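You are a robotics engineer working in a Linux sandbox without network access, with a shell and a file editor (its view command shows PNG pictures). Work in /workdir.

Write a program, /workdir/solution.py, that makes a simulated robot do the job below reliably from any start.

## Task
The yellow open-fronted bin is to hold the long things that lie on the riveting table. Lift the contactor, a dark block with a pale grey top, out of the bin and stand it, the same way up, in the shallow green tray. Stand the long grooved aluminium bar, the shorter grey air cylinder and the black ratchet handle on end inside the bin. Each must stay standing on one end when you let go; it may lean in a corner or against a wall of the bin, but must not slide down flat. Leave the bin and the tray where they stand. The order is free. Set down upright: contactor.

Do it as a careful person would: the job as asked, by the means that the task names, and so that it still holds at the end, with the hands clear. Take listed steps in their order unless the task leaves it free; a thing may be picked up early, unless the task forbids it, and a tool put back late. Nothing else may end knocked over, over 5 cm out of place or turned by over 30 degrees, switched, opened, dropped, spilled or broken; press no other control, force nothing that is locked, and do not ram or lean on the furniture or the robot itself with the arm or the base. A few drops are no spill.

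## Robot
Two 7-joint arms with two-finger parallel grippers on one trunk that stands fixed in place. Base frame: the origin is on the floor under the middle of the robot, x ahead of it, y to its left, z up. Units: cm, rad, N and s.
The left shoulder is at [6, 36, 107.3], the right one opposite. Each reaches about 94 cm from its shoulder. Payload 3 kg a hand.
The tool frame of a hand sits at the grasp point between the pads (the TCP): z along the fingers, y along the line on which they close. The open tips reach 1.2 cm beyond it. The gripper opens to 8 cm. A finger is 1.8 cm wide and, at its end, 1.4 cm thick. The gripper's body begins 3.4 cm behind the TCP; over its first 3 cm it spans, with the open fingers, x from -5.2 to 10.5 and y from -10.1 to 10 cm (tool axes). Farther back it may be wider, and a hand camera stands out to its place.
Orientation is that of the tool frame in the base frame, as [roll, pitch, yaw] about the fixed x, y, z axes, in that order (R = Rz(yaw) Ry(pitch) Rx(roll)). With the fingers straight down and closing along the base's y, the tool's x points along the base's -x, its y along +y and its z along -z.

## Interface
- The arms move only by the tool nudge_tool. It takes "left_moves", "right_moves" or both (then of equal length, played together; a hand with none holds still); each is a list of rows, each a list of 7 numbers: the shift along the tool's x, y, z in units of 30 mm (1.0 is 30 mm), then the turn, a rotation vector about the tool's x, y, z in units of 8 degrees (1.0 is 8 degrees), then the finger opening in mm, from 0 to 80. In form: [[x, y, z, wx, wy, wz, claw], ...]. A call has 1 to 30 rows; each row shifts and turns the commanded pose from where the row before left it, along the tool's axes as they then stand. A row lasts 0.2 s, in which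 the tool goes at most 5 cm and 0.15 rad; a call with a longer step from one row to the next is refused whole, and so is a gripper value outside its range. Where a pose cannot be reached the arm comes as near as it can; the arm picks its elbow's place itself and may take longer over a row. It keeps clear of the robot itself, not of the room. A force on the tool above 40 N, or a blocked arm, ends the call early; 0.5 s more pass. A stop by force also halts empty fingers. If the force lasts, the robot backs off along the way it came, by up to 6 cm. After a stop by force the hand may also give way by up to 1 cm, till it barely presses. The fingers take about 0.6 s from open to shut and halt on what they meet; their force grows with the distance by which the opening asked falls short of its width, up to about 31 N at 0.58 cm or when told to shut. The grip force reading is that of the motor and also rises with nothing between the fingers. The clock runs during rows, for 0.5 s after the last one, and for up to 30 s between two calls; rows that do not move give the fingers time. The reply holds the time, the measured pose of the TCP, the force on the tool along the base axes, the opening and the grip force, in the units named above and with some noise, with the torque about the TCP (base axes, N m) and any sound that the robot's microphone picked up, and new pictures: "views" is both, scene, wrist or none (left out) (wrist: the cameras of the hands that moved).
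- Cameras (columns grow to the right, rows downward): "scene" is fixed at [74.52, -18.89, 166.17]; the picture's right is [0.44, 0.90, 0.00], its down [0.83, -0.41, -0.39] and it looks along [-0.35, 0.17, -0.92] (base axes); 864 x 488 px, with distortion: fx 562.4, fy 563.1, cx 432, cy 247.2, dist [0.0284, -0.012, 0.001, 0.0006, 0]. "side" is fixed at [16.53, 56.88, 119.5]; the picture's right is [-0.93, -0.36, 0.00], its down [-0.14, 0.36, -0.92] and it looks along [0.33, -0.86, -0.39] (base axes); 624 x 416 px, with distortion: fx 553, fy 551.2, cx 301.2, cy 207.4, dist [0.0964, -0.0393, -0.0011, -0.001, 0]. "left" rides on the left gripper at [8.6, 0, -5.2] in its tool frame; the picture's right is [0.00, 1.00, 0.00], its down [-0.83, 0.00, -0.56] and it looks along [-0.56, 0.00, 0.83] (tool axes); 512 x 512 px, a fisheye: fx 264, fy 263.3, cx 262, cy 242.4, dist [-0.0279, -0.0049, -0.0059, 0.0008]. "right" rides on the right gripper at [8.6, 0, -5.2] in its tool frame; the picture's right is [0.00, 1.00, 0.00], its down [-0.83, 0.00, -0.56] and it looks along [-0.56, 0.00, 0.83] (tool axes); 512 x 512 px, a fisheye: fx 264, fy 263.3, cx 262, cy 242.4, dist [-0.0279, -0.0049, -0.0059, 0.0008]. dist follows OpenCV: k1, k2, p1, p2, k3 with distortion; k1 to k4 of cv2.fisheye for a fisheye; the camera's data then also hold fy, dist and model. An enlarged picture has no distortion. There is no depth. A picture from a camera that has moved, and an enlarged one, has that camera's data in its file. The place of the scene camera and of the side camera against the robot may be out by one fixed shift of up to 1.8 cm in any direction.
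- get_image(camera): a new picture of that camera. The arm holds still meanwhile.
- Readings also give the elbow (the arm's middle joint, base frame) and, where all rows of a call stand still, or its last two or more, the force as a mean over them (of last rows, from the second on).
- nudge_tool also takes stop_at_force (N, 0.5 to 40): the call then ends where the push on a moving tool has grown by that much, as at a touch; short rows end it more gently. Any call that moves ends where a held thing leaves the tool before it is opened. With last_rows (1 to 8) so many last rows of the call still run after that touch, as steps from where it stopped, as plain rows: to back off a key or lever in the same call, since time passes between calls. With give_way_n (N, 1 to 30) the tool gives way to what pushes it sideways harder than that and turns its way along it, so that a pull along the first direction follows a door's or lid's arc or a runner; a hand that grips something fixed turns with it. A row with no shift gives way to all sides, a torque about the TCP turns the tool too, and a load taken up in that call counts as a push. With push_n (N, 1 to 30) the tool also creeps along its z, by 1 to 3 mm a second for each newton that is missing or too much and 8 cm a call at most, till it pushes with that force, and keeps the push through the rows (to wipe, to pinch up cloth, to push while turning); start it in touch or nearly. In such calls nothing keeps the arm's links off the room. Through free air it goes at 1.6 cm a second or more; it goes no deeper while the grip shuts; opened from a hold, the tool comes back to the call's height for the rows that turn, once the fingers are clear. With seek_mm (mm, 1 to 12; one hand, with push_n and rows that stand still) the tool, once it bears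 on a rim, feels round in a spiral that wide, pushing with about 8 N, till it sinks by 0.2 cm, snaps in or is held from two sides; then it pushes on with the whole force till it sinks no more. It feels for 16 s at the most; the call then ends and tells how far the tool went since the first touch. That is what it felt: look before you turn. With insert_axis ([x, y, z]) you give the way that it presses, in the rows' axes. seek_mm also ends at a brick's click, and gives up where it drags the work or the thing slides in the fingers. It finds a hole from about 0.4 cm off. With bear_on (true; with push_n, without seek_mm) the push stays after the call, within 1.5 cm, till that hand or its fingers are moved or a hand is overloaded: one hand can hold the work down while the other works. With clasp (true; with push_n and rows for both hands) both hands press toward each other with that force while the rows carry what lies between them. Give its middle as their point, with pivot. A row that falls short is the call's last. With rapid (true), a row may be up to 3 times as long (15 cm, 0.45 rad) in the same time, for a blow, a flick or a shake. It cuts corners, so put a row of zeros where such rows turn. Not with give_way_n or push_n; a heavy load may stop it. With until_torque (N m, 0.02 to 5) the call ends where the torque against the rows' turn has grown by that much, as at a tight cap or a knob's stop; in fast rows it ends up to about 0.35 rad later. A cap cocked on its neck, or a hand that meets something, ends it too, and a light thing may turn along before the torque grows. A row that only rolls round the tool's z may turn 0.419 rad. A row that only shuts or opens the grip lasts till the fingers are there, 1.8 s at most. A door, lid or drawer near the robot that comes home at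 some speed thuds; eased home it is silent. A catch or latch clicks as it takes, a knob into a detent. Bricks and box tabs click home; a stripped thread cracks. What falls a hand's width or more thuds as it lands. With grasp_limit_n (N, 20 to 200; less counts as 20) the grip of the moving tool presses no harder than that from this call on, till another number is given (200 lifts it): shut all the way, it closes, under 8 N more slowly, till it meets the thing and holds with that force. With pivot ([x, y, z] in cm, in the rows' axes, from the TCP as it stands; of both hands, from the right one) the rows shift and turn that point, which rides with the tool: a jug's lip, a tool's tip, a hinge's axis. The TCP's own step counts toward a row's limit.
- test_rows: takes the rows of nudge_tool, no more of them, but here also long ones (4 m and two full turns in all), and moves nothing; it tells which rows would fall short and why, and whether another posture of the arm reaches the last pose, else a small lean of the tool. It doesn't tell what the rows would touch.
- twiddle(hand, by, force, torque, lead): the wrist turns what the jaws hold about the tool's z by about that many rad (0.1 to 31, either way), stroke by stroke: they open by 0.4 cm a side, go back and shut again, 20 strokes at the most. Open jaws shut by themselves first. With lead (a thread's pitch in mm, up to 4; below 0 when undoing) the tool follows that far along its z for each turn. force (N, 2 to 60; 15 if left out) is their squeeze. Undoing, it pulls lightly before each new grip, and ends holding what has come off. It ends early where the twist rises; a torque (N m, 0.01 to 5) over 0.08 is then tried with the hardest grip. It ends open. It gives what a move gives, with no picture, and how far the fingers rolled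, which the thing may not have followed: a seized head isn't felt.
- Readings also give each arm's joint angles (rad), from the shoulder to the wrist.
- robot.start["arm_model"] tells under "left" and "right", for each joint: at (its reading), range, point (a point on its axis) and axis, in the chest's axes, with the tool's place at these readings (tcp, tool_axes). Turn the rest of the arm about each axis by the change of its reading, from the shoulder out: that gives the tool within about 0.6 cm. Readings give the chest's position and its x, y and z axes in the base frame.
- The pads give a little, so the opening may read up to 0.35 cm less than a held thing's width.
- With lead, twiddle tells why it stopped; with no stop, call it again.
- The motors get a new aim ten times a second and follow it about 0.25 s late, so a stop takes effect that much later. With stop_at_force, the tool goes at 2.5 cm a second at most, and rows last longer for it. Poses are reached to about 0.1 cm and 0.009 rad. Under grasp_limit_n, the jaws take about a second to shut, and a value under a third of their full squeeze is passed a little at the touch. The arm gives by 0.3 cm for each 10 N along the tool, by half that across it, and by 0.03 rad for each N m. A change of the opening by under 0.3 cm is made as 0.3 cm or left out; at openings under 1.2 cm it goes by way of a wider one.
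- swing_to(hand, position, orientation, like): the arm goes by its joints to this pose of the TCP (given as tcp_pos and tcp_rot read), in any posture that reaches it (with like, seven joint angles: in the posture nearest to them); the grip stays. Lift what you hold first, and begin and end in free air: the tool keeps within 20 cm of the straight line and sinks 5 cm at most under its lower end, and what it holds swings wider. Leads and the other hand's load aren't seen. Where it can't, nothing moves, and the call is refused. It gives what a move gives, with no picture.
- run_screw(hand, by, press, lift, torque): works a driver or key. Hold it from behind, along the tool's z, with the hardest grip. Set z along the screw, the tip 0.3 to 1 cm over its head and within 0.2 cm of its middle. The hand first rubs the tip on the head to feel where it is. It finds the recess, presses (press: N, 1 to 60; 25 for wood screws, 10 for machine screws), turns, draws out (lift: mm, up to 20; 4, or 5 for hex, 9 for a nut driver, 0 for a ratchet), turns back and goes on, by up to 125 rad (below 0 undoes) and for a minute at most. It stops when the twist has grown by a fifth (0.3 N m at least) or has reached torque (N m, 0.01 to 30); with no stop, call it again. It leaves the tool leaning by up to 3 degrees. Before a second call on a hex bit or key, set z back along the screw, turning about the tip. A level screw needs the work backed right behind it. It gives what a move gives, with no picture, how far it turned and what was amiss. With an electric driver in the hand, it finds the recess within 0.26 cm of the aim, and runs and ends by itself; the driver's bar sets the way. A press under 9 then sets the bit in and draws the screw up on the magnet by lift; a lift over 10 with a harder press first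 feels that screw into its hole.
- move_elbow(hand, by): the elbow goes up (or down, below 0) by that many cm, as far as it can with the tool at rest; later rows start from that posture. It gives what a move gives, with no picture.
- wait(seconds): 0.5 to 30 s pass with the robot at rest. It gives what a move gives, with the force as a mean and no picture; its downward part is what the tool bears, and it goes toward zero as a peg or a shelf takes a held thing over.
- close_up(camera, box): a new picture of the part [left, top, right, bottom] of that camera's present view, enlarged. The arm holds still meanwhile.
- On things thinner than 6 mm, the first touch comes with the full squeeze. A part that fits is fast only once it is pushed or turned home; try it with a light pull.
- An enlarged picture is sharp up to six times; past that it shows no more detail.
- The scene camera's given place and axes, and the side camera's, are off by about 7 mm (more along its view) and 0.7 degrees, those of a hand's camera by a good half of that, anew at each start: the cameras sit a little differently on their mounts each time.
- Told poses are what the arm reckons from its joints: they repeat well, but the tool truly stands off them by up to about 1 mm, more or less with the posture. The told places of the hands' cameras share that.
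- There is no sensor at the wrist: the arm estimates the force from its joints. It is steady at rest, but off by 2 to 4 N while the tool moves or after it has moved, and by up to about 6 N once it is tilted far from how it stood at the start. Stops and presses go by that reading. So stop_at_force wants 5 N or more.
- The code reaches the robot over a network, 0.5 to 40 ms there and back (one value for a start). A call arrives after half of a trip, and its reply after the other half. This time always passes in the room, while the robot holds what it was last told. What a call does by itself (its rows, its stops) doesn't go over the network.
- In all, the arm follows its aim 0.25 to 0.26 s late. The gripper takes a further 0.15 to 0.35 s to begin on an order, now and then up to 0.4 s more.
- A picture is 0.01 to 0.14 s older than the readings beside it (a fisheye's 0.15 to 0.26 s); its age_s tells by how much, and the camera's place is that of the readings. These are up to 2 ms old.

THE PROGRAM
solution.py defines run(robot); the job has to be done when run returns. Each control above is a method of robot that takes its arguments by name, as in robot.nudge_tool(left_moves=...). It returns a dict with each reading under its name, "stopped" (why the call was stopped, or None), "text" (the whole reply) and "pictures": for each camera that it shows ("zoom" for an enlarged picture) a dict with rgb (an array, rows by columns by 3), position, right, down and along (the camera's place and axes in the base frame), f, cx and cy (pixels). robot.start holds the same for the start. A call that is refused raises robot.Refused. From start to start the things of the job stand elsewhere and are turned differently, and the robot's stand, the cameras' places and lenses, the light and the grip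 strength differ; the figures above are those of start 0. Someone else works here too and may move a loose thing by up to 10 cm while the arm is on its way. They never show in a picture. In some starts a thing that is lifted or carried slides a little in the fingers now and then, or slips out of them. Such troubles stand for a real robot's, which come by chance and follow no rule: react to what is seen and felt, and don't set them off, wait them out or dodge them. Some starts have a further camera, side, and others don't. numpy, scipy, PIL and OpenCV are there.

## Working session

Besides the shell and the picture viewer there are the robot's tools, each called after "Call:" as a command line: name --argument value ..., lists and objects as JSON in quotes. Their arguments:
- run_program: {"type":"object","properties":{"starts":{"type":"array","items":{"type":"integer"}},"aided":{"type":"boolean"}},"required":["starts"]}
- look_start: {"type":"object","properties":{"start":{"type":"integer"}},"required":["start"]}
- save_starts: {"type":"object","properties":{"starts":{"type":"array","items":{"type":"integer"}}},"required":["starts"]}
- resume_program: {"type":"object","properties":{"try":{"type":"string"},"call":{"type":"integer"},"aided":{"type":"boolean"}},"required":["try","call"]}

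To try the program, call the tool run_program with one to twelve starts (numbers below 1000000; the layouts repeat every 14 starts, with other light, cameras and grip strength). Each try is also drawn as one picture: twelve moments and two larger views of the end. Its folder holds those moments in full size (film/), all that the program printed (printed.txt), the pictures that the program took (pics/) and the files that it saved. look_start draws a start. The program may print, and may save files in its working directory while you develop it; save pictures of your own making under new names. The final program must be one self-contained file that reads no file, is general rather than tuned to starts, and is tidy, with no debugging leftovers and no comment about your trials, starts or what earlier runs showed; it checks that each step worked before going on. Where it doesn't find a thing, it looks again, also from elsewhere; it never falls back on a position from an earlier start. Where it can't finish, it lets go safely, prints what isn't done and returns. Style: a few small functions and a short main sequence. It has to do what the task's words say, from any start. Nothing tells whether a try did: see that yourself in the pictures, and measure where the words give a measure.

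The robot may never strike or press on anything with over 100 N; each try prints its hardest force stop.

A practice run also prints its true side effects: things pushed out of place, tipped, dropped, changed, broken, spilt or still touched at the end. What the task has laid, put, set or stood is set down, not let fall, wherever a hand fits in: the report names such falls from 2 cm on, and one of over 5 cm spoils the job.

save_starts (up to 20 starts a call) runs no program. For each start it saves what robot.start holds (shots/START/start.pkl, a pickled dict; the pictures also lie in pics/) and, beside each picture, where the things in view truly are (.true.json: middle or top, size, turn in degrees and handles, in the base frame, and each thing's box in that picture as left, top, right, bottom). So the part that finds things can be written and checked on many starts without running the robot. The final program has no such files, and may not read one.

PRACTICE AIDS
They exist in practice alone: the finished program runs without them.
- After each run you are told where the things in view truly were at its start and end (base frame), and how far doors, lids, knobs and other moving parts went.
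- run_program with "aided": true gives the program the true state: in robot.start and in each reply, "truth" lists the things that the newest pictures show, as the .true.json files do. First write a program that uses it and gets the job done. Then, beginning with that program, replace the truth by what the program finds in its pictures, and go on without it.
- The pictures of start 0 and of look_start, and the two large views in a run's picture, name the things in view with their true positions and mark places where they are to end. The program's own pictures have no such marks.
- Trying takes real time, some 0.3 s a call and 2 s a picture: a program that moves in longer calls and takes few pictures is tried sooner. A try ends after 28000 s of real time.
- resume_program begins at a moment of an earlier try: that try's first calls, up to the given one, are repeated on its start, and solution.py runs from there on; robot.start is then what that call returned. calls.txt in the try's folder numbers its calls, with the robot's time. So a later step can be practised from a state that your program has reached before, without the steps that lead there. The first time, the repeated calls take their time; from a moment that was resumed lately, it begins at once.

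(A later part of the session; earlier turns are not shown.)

```bash
cd /workdir && wc -l src/*; cat runs/011_start5/log.txt
```

```text
   53 src/a_geom.py
  112 src/b_shapes.py
  152 src/c_vision.py
  149 src/d_arm.py
  247 src/e_plan.py
  212 src/f_cell.py
   65 src/z_dev.py
  990 total
[    0    0] cal left [ 0.08 -0.24 -0.11] 1.15
[    0    0] cal right [-0.3   0.29  0.54] 1.07
[    5   14]   p1 locate bin ok 0.87/0.47 d100 
[    5   16]   p1 locate tray ok 1.06/0.53 d100 
[    5   18]   p1 locate tape ok 1.28/0.00 d105 
[    5   19]   p1 locate contactor ok 1.08/0.00 d96 err[-2.0, -0.8, -0.1] yaw-0.3 tilt0
[    5   21]   p1 locate bar ok 1.56/0.95 d96 err[-2.0, -0.7, 0.0] yaw-0.1 tilt0
[    5   26]   p1 locate cylinder ok 0.95/0.84 d97 err[-2.0, -0.6, 0.1] yaw0.3 tilt0
[    5   28]   p1 locate ratchet ok 1.42/0.00 d95 err[-2.0, -0.7, 0.0] yaw-0.1 tilt0
[    5   30] PLAN ('contactor', 'left', 'final', 0.2, [0.1, 0.4, 0.4, 1.6, -0.4, 1.1, -1.7])
[   30   87]   p2 locate bin ok 1.19/0.86 d35 err[0.1, -0.1] yaw-0.5 tilt0
[   30   87]   p2 locate tape ok 1.22/0.00 d36 err[0.0, -0.2] yaw3.7 tilt0
[   30   88]   p2 locate bar ok 0.88/0.56 d38 err[0.1, 0.0, 0.0] yaw-0.4 tilt0
[   30   89]   p2 locate contactor ok 1.05/0.00 d31 err[-0.0, -0.2, -0.1] yaw-0.3 tilt0
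[   30   89] Trying again: it has to be taken another way
[   30   94] PLAN ('contactor', 'left', 'final', 0.2, [0.2, 0.5, 0.3, 1.6, -0.4, 1.1, -1.7])
[   41  120]   p3 locate bin ok 1.09/0.64 d35 err[-0.0, -0.1] yaw-0.5 tilt0
[   41  121]   p3 locate tape ok 1.20/0.00 d35 err[-0.0, -0.1] yaw-30.6 tilt0
[   41  122]   p3 locate bar ok 0.90/0.61 d39 err[0.2, 0.1, 0.0] yaw-0.4 tilt0
[   41  123]   p3 locate contactor ok 1.13/0.00 d31 err[0.0, -0.0, -0.1] yaw0.2 tilt0
[   46  137]   p4 locate contactor ok 1.25/0.00 d21 err[0.1, -0.0, -0.1] yaw-0.5 tilt0
[   50  148]   p5 locate contactor ok 1.12/0.00 d16 err[-0.0, -0.0, -0.1] yaw-0.7 tilt0
[   54  162]   picked gap 3.4 q [0.2, 0.8, 0.2, 1.6, -0.5, 0.7, -1.6]
[   60  185]   p6 held contactor  gap3.4 z17.6 err[-0.1, -0.1, -0.1] yaw-0.7 tilt1
[   66  206]   p7 held contactor  gap3.4 z2.5 err[-0.1, -0.1, -0.1] yaw-0.6 tilt0
[   71  219]    stop: nudge_tool stopped in row 21 (left hand): the force on the tool changed by as muc
[   71  219]   p8 held contactor  gap3.4 z0.2 err[-0.1, -0.1, -0.1] yaw0.1 tilt0
[   76  232]   p9 let go contactor [np.float64(0.92)] err[0.0, -0.1, -0.1] yaw0.1 tilt0
[   76  233] PLAN ('bar', 'left', 'final', 0, [0.4, -0.1, 0.3, 2.4, -0.9, 1.0, -1.1])
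[   81  243]    swing off 0.11 time: 80.6
left_tcp_pos: [48.64, 12.03, 102.02]
left_tcp_rot: [3.136, -0.764, 0.751]
left_contact_force: [1.0, 0.1, 0.4]
left_ft_torque: [0.0, -0.01, 0.16]
left_finger_gap: 5.6
left_grasp_force: 0.1
l
[   82  247]   p10 locate bin ok 0.96/0.47 d43 err[0.1, -0.0] yaw-0.2 tilt0
[   82  248]   p10 locate ratchet ok 1.05/0.45 d39 err[-0.1, 0.1, 0.0] yaw-0.5 tilt0
[   82  249]   p10 locate bar ok 1.16/0.88 d36 err[-0.1, 0.1, 0.0] yaw-0.4 tilt0
[   86  260]   p11 locate bar ok 1.37/0.00 d21 err[0.0, 0.1, 0.0] yaw-0.7 tilt0
[   90  268]   p12 locate bar ok 1.58/1.10 d15 err[0.0, 0.2, 0.0] yaw-0.5 tilt0
[   95  280]   picked gap 3.0 q [0.4, 0.5, 0.2, 2.3, -1.5, 0.9, -0.5]
[  103  315]   p13 held bar 1.36 a0.9 s0.2 | 1.39 a0.8 s0.2 |  gap3.0 z10.5 err[-0.0, -0.2, -0.2] yaw61.6 tilt90
[  108  337]   p14 held bar 1.43 a0.5 s0.2 | 1.47 a0.5 s0.2 |  gap3.0 z2.6 err[-0.0, -0.2, -0.2] yaw45.5 tilt90
[  114  356]    stop: nudge_tool stopped in row 19 (left hand): the force on the tool changed by as muc
[  114  359]   p15 held bar 1.31 a0.0 s0.2 | 1.49 a0.8 s1.4 | CHANGED gap3.0 z-0.7 err[-0.1, -0.1, -1.1] yaw1.4 tilt89
[  118  378]   p16 held bar 1.16 a-1.3 s0.7 | 1.43 a1.1 s1.6 | CHANGED gap3.0 z8.6 err[-0.2, 0.0, 0.4] yaw6.0 tilt91
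[  122  394]   p17 held bar 1.37 a0.6 s0.1 | 1.41 a0.3 s0.0 |  gap3.0 z6.9 err[-0.2, -0.1, 0.5] yaw23.8 tilt91
[  125  412]   p18 held bar 1.41 a-1.1 s-0.4 | 1.50 a-1.2 s-0.5 |  gap3.0 z2.6 err[-0.1, -0.1, 0.5] yaw43.5 tilt91
[  130  431]    stop: nudge_tool stopped in row 15 (left hand): the force on the tool changed by as muc
[  130  434]   p19 held bar 1.39 a-1.6 s-0.4 | 1.49 a-1.6 s-0.5 |  gap3.0 z0.9 err[-0.2, 0.0, 0.5] yaw44.6 tilt91
[  136  455]   p20 let go bar [np.float64(1.22)] err[-0.4, 0.1, 0.5] yaw-84.4 tilt90
[  136  456] PLAN ('ratchet', 'left', 'final', 0, [1.3, 0.6, -0.4, 1.4, -0.3, 1.7, -0.8])
[  142  469]   p21 locate bin ok 0.98/0.50 d45 err[0.1, -0.0] yaw-0.5 tilt0
[  142  470]   p21 locate tray ok 0.87/0.00 d43 err[0.1, 0.0] yaw-0.2 tilt0
[  142  471]   p21 locate ratchet ok 1.35/0.66 d36 err[-0.1, -0.1, 0.0] yaw-0.5 tilt0
[  146  480]   p22 locate ratchet ok 1.25/0.50 d21 err[-0.0, -0.0, 0.0] yaw-0.2 tilt0
[  150  488]   p23 locate ratchet ok 1.16/0.57 d15 err[-0.1, -0.0, 0.0] yaw-0.5 tilt0
[  155  498]   picked gap 1.18 q [1.2, 1.0, -0.3, 1.4, -0.3, 1.4, -0.6]
[  163  532]   p24 held ratchet 1.12 a-2.5 s-0.1 | 1.13 a-2.2 s-0.1 |  gap1.18 z23.0 err[-0.1, -0.2, 0.0] yaw30.9 tilt90
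[  173  566]   p25 held ratchet 0.79 a-0.9 s0.0 | 0.80 a-0.8 s0.0 |  gap1.18 z2.7 err[-0.0, -0.2, 0.0] yaw36.8 tilt90
[  179  586]    stop: nudge_tool stopped in row 19 (left hand): the force on the tool changed by as muc
[  179  588]   p26 held ratchet 0.70 a0.2 s0.0 | 0.70 a0.3 s0.0 |  gap1.18 z0.4 err[-0.0, -0.1, 0.0] yaw32.8 tilt90
[  185  607]   p27 let go ratchet [np.float64(0.75), np.float64(0.52)] err[0.1, -0.1, 0.0] yaw-38.2 tilt90
[  185  610] PLAN ('cylinder', 'left', 'final', 0, [-0.3, 1.0, 1.6, 2.2, -1.9, 1.1, -1.7])
[  195  637]   p28 locate cylinder ok 0.92/0.84 d35 err[-0.0, 0.1, 0.1] yaw-0.5 tilt0
[  199  652]   p29 locate cylinder ok 0.97/0.86 d20 err[0.0, -0.1, 0.1] yaw-0.5 tilt0
[  205  664]   p30 locate cylinder ok 1.02/0.95 d14 err[0.0, 0.1, 0.1] yaw-0.2 tilt0
[  211  677]   picked gap 2.7 q [-0.0, 1.2, 1.1, 2.0, -2.4, 1.0, -1.3]
[  218  704]    stop: nudge_tool stopped in row 30 (left hand): the held thing left the tool; the comma
[  218  704]    text: heard: thud
[  220  708] Trying again: it slipped out
[  227  736]   p31 locate cylinder ok 0.97/0.87 d96 
[  227  737] PLAN ('cylinder', 'left', 'final', 0, [1.3, 0.3, -0.5, 2.0, -0.9, 0.7, -1.4])
[  240  774]   p32 locate bin ok 0.94/0.53 d44 
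[  240  775]   p32 locate tray ok 0.98/0.00 d40 
[  240  777]   p32 locate cylinder ok 0.90/0.76 d36 
[  247  797]   p33 locate cylinder ok 0.97/0.90 d20 
[  255  819]   p34 locate cylinder ok 1.12/1.03 d15 
[  263  839]   picked gap 2.7 q [1.3, 0.8, -0.5, 1.9, -1.1, 0.4, -1.0]
[  268  861]    stop: nudge_tool stopped in row 22 (left hand): the held thing left the tool; the comma
[  268  861]    text: heard: thud
[  269  864] Trying again: it slipped out
[  276  889]   p35 locate cylinder ok 0.86/0.85 d98 
[  276  897] PLAN None
[  276  897] Not done: cylinder
[  276  897] END
```

View /workdir/runs/011_start5/film.png

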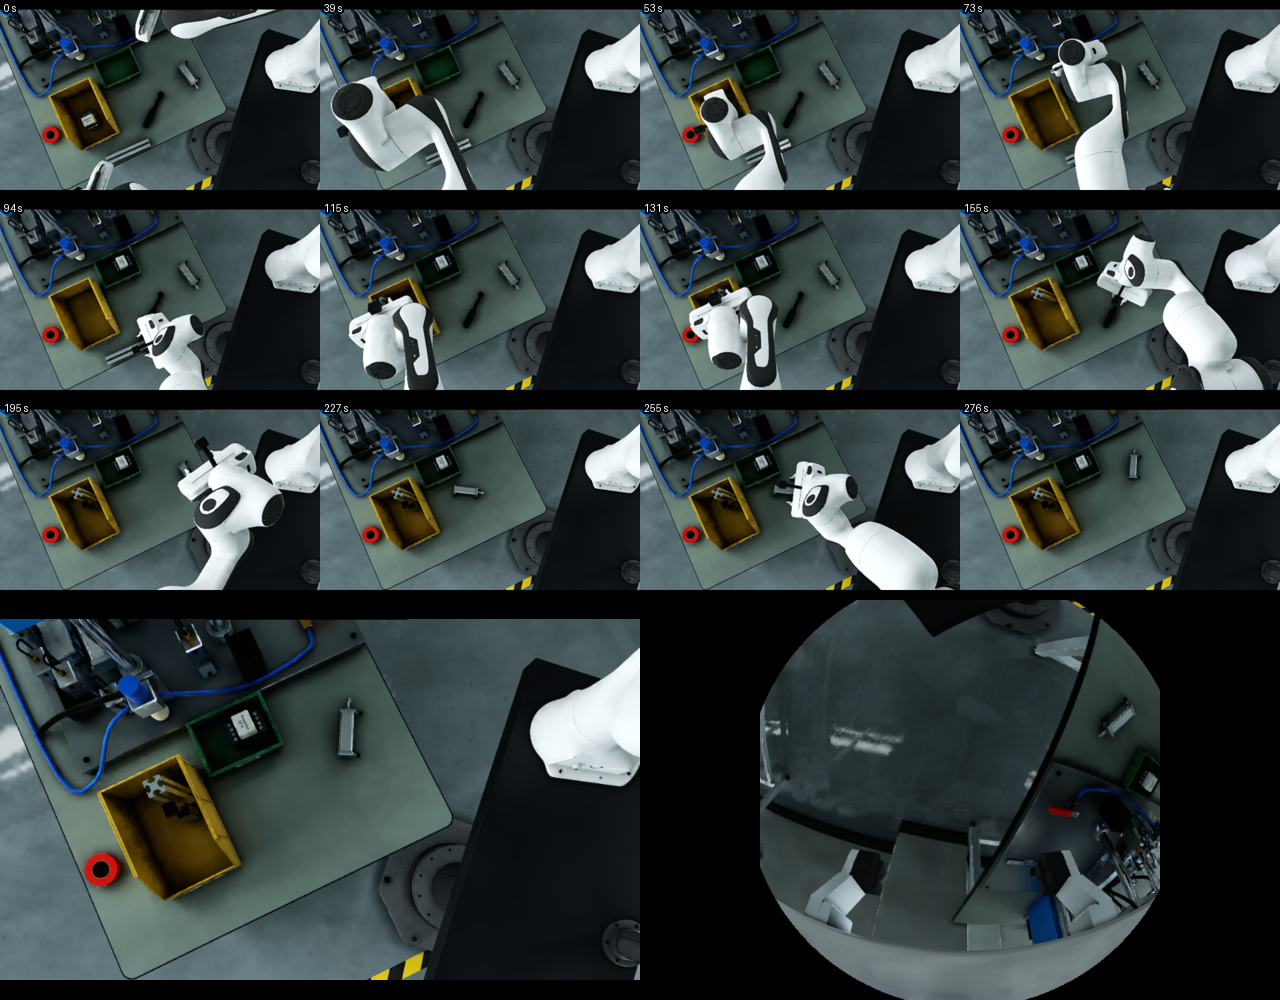

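```bash
cd /workdir && wc -l src/*.py && cat src/a_geom.py src/b_shapes.py src/c_vision.py
```

```text
   53 src/a_geom.py
  112 src/b_shapes.py
  152 src/c_vision.py
  149 src/d_arm.py
  247 src/e_plan.py
  212 src/f_cell.py
   65 src/z_dev.py
  990 total
import itertools
from collections import namedtuple
from functools import partial

import cv2
import numpy as np
from scipy.spatial import ConvexHull
from scipy.spatial.transform import Rotation

inv = np.linalg.inv
norm = np.linalg.norm


# ---------------------------------------------------------------- poses (4 x 4, cm and degrees)

def shift(x=0.0, y=0.0, z=0.0):
    pose = np.eye(4)
    pose[:3, 3] = x, y, z
    return pose


def turn(axis, degrees):
    pose = np.eye(4)
    pose[:3, :3] = Rotation.from_euler(axis, degrees, degrees=True).as_matrix()
    return pose


def spin(axis, degrees):
    """One turn about the axis for each of the angles."""
    poses = np.tile(np.eye(4), (len(degrees), 1, 1))
    poses[:, :3, :3] = Rotation.from_rotvec(np.outer(degrees, axis), degrees=True).as_matrix()
    return poses


def apply(pose, points):
    return points @ np.swapaxes(pose[..., :3, :3], -1, -2) + pose[..., None, :3, 3]


def rotvec(pose):
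    return Rotation.from_matrix(pose[..., :3, :3]).as_rotvec(degrees=True)


def heading(vector):
    return np.degrees(np.arctan2(vector[1], vector[0]))


def apart(a, b):
    """Distance and angle between two poses."""
    return norm(a[:3, 3] - b[:3, 3]), norm(rotvec(inv(a) @ b))


def near(a, b, distance, angle):
    return bool(np.all(np.less(apart(a, b), (distance, angle))))


# ---------------------------------------------------------------- shapes

class Part:
    """A convex piece. tone: 1 has the thing's tint, -1 its opposite, 0 plain edges, None nothing to see."""

    def __init__(self, corners, tone=0):
        self.corners, self.tone = np.array(corners, float), tone
        hull = ConvexHull(self.corners)
        self.planes = np.unique(hull.equations.round(5), axis=0)
        samples = []
        for i, j in itertools.combinations(range(len(hull.simplices)), 2):
            shared = np.intersect1d(hull.simplices[i], hull.simplices[j])
            faces = hull.equations[[i, j], :3]
            if len(shared) == 2 and faces[0] @ faces[1] < 0.999:
                a, b = self.corners[shared]
                count = int(np.ceil(norm(b - a) / 0.6))
                samples += [(a + (b - a) * (k + 0.5) / count, (b - a) / count, *faces) for k in range(count)]
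        self.edges = np.array(samples)  # point, step along the edge, normals of its two faces

    def distance(self, points):
        return (points @ self.planes[:, :3].T + self.planes[:, 3]).max(-1)

    def hides(self, points, eye):
        near = points @ self.planes[:, :3].T + self.planes[:, 3] + 0.03
        far = self.planes[:, :3] @ eye + self.planes[:, 3] + 0.03
        cut = near / (near - far + 1e-12)
        return np.where(far < near, cut, 0).max(1).clip(0) < np.where(far >= near, cut, 1).min(1).clip(None, 1)


def span(value):
    return value if isinstance(value, tuple) else (-value, value)


def box(x, y, z, tone=0):
    return Part(list(itertools.product(span(x), span(y), span(z))), tone)


def prism(axis, ends, outline, tone=0):
    return Part([np.insert(np.array(corner, float), axis, end) for corner in outline for end in span(ends)], tone)


def circle(radius, a=0.0, b=0.0):
    return [(a + radius * np.cos(t), b + radius * np.sin(t)) for t in np.arange(12) * np.pi / 6]


def octagon(a, b, bevel):
    (a0, a1), (b0, b1) = span(a), span(b)
    return ([(u, v) for u in (a0, a1) for v in (b0 + bevel, b1 - bevel)]
            + [(u, v) for u in (a0 + bevel, a1 - bevel) for v in (b0, b1)])


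def fingers(gap):
    parts = []
    for s in (-1, 1):
        def across(*outline):
            return [(s * (gap / 2 + y), z) for y, z in outline]
        parts += [prism(0, 0.87, across((0.15, -0.46), (0.15, 1.05), (0.85, 1.05), (0.85, -0.46)), -1),
                  prism(0, 0.9, across((0.85, -0.46), (0.85, 1.15), (1.36, 1.15), (1.36, -0.46)), 1),
                  prism(0, 1.0, across((0.83, -0.46), (1.36, -0.46), (2.6, -2.15), (1.8, -2.15)), 1),
                  prism(0, 1.05, across((1.2, -2.15), (2.65, -2.1), (2.65, -3.4), (1.2, -3.4)), None)]
    return parts


SIDES = (-1, 1)
CHEEK = ((-11, 0), (-11, 5.2), (-5.5, 12.5), (11, 12.5), (11, 0))
# Origins lie under the middle of the foot. The bin opens toward its -y; a long thing's length is its z.
SHAPES = {
    "bin": [prism(0, (7.25 * s, 7.6 * s), CHEEK, 1) for s in SIDES]
    + [box((7.25 * s, 7.95 * s), (-5.5, 11), (11.3, 12.5), 1) for s in SIDES]
    + [box(7.6, (10.6, 11), (0, 12.5), 1), box(7.6, (-11, -10.6), (0, 5.2), 1), box(7.6, 11, (0, 0.4), None)],
    "tray": [box(7.9, (5.2 * s, 5.9 * s), (3.0, 3.7), 1) for s in SIDES]
    + [box((7.2 * s, 7.9 * s), 5.9, (3.0, 3.7), 1) for s in SIDES]
    + [box(7.6, (5.2 * s, 5.6 * s), (0, 3.0), None) for s in SIDES]
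    + [box((7.2 * s, 7.6 * s), 5.6, (0, 3.0), None) for s in SIDES] + [box(7.6, 5.6, (0, 0.3), None)],
    "tape": [prism(2, (0, 1.8), circle(3.1), 1)],
    "contactor": [box(2.15, 3.5, (0, 4.8), None), prism(1, 1.65, octagon(2.2, (4.5, 7.2), 0.25), 1)]
    + [prism(2, (4.8, 4.9), circle(0.3, x, 2.65 * s), 1) for x in (-1.45, -0.48, 0.48, 1.45) for s in SIDES],
    "bar": [box((0.4 * a, 1.5 * a), (0.41 * b, 1.46 * b), (0, 17.8), 1) for a in SIDES for b in SIDES]
    + [box(0.6, 0.6, (0, 17.8))],
    "cylinder": [box(1.4, 1.4, (0, 0.8)), prism(2, (0.8, 8.5), octagon(1.27, 1.27, 0.25)), box(1.4, 1.4, (8.5, 9.3)),
                 prism(2, (9.3, 11.9), circle(0.33)), prism(2, (10.9, 11.4), circle(0.6))]
    + [prism(1, (2.05, 2.85), circle(0.47, 0, z), 1) for z in (0.45, 8.8)],
    "ratchet": [prism(0, 1.1, octagon(1.28, (0.05, 7.95), 0.55), 1), box(0.45, 0.56, (7.9, 13.5), 1),
                prism(0, 1.1, circle(1.15, 0, 14.4), 1)],
}
DARK, PALE = (-0.33,) * 3, (0.33,) * 3
TINTS = {"bin": (0.5, 0.3, -0.8), "tray": (-1.0, 1.4, -0.4), "tape": (0.8, -0.5, -0.3), "contactor": (0, 0.3, 0.7),
         "bar": PALE, "cylinder": DARK, "ratchet": DARK}
LENGTH = {"contactor": 7.2, "bar": 17.8, "cylinder": 12.0, "ratchet": 15.7}
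PALM = box(2.2, 10.2, (-11, -3.4), None)
LONG = ("bar", "ratchet", "cylinder")
TABLE = 75.0


def centre_of(name, pose):
    return (pose @ shift(z=LENGTH.get(name, 0) / 2))[:3, 3]


def resting(name, floor):
    """The ways in which a thing lies on a floor, with its middle over the origin."""
    if name not in LONG:
        return [shift(z=floor)]
    height = {"bar": 1.5, "cylinder": 1.4, "ratchet": 1.1}[name]
    return [shift(z=floor + height) @ turn("y", 90) @ turn("z", roll) @ shift(z=-LENGTH[name] / 2)
            for roll in ((0, 180, 90) if name == "cylinder" else (0,))]


BOUNDS = {name: box(*zip(corners.min(0), corners.max(0)))
          for name, corners in ((name, np.vstack([part.corners for part in parts])) for name, parts in SHAPES.items())}
RELEASE = {"contactor": 5.6, "bar": 5.2, "cylinder": 6.7, "ratchet": 4.6}


# ---------------------------------------------------------------- seeing

def blur(image, sigma):
    return cv2.GaussianBlur(image, (0, 0), sigma)


def edge_field(image, tint, grain):
    """Four channels: the edges' direction as a doubled angle, and the rise of the tint along x and y."""
    smooth = np.log(blur(image, grain) + 12)
    gx, gy = (cv2.Sobel(smooth, -1, dx, 1 - dx, scale=grain / 8) for dx in (1, 0))
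    tx, ty = gx @ np.float32(tint), gy @ np.float32(tint)
    plain = blur((gx ** 2 + gy ** 2).sum(2), 2.5 * grain) + 3 * 0.02 ** 2
    tinted = np.sqrt(blur(tx ** 2 + ty ** 2, 2.5 * grain) + 0.04 ** 2)
    return np.dstack([(gx ** 2 - gy ** 2).sum(2) / plain, 2 * (gx * gy).sum(2) / plain, tx / tinted, ty / tinted])


def edge_code(step, side):
    """What edge_field reads on an edge that runs along step, with the tint on the given side."""
    x, y = np.moveaxis(step / (norm(step, axis=-1, keepdims=True) + 1e-9), -1, 0)
    return np.stack([y * y - x * x, -2 * x * y, side * y, -side * x], -1)


def outline(parts, pose, eye, blockers=()):
    """The pieces of edge that the eye sees: their middles, steps, tinted sides and weights."""
    shown = [part for part in parts if part.tone is not None]
    point, step, face_a, face_b = np.concatenate([part.edges for part in shown]).transpose(1, 0, 2)
    tone = np.concatenate([np.full(len(part.edges), part.tone) for part in shown])
    own_eye = apply(inv(pose), eye)[0]
    ray = (own_eye - point) / norm(own_eye - point, axis=1, keepdims=True)
    a, b = (face_a * ray).sum(1) > 0, (face_b * ray).sum(1) > 0
    seen = (a != b) | (a & b & ((face_a * face_b).sum(1) < 0.6))
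    across = np.cross(step, ray)
    weight = norm(across, axis=1)
    side = np.sign((across * (face_a + face_b)).sum(1)) * (a != b)
    beyond = point + 0.1 * across * (side / (weight + 1e-9))[:, None] - 30 * ray
    for part in parts:
        seen &= ~part.hides(point + 0.04 * (face_a + face_b), own_eye)
        tone = tone * ~(part.hides(beyond, own_eye) & (tone == part.tone))
    for others, place in blockers:
        for part in others:
            seen &= ~part.hides(apply(inv(place) @ pose, point), apply(inv(place), eye)[0])
    point, step, side, weight, across = (values[seen] for values in (point, step, side * tone, weight, across))
    alike = (across @ across.T / (np.outer(weight, weight) + 1e-9)) ** 2 @ weight
    return point, step, side, weight * np.sqrt(weight.sum() / (alike + 3))


class View:
    """A picture with its camera. error is the camera's true place less the told one."""

    def __init__(self, picture, error=(0, 0, 0), blockers=()):
        self.camera, self.blockers, self.fields = picture, list(blockers), {}
        self.image = picture["rgb"].astype(np.float32)
        self.axes = np.array([picture["right"], picture["down"], picture["along"]])
        self.eye = np.array(picture["position"]) + error

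    def project(self, points):
        camera = self.camera
        x, y, z = np.moveaxis((points - self.eye) @ self.axes.T, -1, 0)
        k = camera.get("dist", np.zeros(5))
        if camera.get("model") == "fisheye":
            radius = np.hypot(x, y) + 1e-9
            angle = np.arctan2(radius, z)
            scale = np.where(angle < 1.05, angle * np.polyval([*k[3::-1], 1], angle ** 2), 9) / radius
            u, v = x * scale, y * scale
        else:
            x, y = x / z.clip(1), y / z.clip(1)
            r2 = (x * x + y * y).clip(0, 2)
            scale = np.polyval([k[4], k[1], k[0], 1], r2)
            u = x * scale + 2 * k[2] * x * y + k[3] * (r2 + 2 * x * x)
            v = y * scale + 2 * k[3] * x * y + k[2] * (r2 + 2 * y * y)
        return np.float32(np.stack([camera["f"] * u + camera["cx"], camera.get("fy", camera["f"]) * v + camera["cy"]], -1))

    def shows(self, points):
        pixels = self.project(points)
        return ((pixels > 2) & (pixels < np.array(self.image.shape[1::-1]) - 3)).all(-1)

    def field(self, tint, grain, spread):
        if (tint, grain) not in self.fields:
            self.fields[tint, grain] = edge_field(self.image, tint, grain)
        return blur(self.fields[tint, grain], spread) if spread > 0.5 else self.fields[tint, grain]

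    def fit(self, parts, tint, pose, moves, reach, blockers=()):
        """Shift and turn the pose, by moves(offsets), till the shape lies on the picture's edges."""
        scale = self.camera["f"] / norm(apply(pose, np.mean([part.corners.mean(0) for part in parts], 0)) - self.eye)
        grain = max(0.8, round(0.07 * scale, 1))
        offsets = np.array(list(itertools.product(np.linspace(-1, 1, 5), repeat=3)))
        for level in itertools.count():
            if level % 2 == 0:
                point, step, side, weight = outline(parts, pose, self.eye, [*self.blockers, *blockers])
                weight = weight * self.shows(apply(pose, point))
                if weight.sum() < 3:
                    return 0.0, pose
            poses = moves(pose, offsets * reach)
            start, end = self.project(apply(poses, point - step / 2)), self.project(apply(poses, point + step / 2))
            read = cv2.remap(self.field(tint, grain, 0.2 * reach * scale), (start + end) / 2, None, cv2.INTER_LINEAR)
            scores = (read * edge_code(end - start, side)).sum(2) @ weight / (weight @ (1 + abs(side)) + 5)
            pose, reach = poses[scores.argmax()], reach * 0.55
            if reach < 0.06:
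                return scores.max(), pose

    def search(self, name, rest, centre, reach, count):
        """Likely poses of a thing that rests like this somewhere round centre, the best first."""
        cell, half = 0.3, 48
        corners = apply(rest, np.concatenate([part.corners for part in SHAPES[name] if part.tone is not None]))
        level = corners[:, 2].max() - 0.5
        line = np.arange(-reach - half * cell, reach + half * cell, cell)
        ground = np.stack(np.broadcast_arrays(centre[0] + line, centre[1] + line[:, None], level), -1)
        flat = cv2.remap(self.image, self.project(ground), None, cv2.INTER_LINEAR, borderMode=cv2.BORDER_REPLICATE)
        field = cv2.split(blur(edge_field(flat, TINTS[name], 0.7), 0.8) * self.shows(ground)[..., None].astype("f"))
        point, step, side, weight = outline(SHAPES[name], rest, np.array([0.0, 0.0, 5000.0]))
        weight = weight * (apply(rest, point)[:, 2] > level - 2.4)
        found = []
        for yaw in range(0, 360, 5):
            pose = turn("z", yaw) @ rest
            column, row = np.round(apply(pose, point)[:, :2] / cell).astype(int).T + half
            kernel = np.zeros((2 * half + 1, 2 * half + 1, 4), np.float32)
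            np.add.at(kernel, (row, column), edge_code((step @ pose[:3, :3].T)[:, :2], -side) * weight[:, None])
            score = sum(cv2.filter2D(f, -1, k) for f, k in zip(field, cv2.split(kernel)) if k.any())
            score = score[half:-half, half:-half].copy()
            for _ in range(3):
                _, best, _, (i, j) = cv2.minMaxLoc(score)
                cv2.circle(score, (i, j), 10, 0, -1)
                found.append((best, shift(*ground[j + half, i + half, :2]) @ pose))
        poses = []
        for _, pose in sorted(found, key=lambda item: -item[0]):
            if len(poses) < count and all(apart(pose, other)[0] > 2.5 or apart(pose, other)[1] > 25 for other in poses):
                poses.append(pose)
        return poses


def shifting(pose, offsets):
    steps = np.tile(np.eye(4), (len(offsets), 1, 1))
    steps[:, :3, 3] = offsets
    return pose @ steps


def sliding(name):
    """The moves of a thing on level ground."""
    def moves(pose, offsets):
        middle = shift(*centre_of(name, pose))
        return shifting(middle, offsets * (1, 1, 0)) @ spin((0, 0, 1), 7 * offsets[:, 2]) @ inv(middle) @ pose
    return moves


def slipping(hand):
    """The moves of a long thing between the pads of this hand: round the pads, across and lengthwise."""
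    def moves(pose, offsets):
        turned = spin((0, 1, 0), 7 * offsets[:, 0]) @ inv(hand) @ pose
        return hand @ shifting(np.eye(4), offsets * (0, 0.4, 0)) @ shifting(turned, offsets * (0, 0, 1))
    return moves
```

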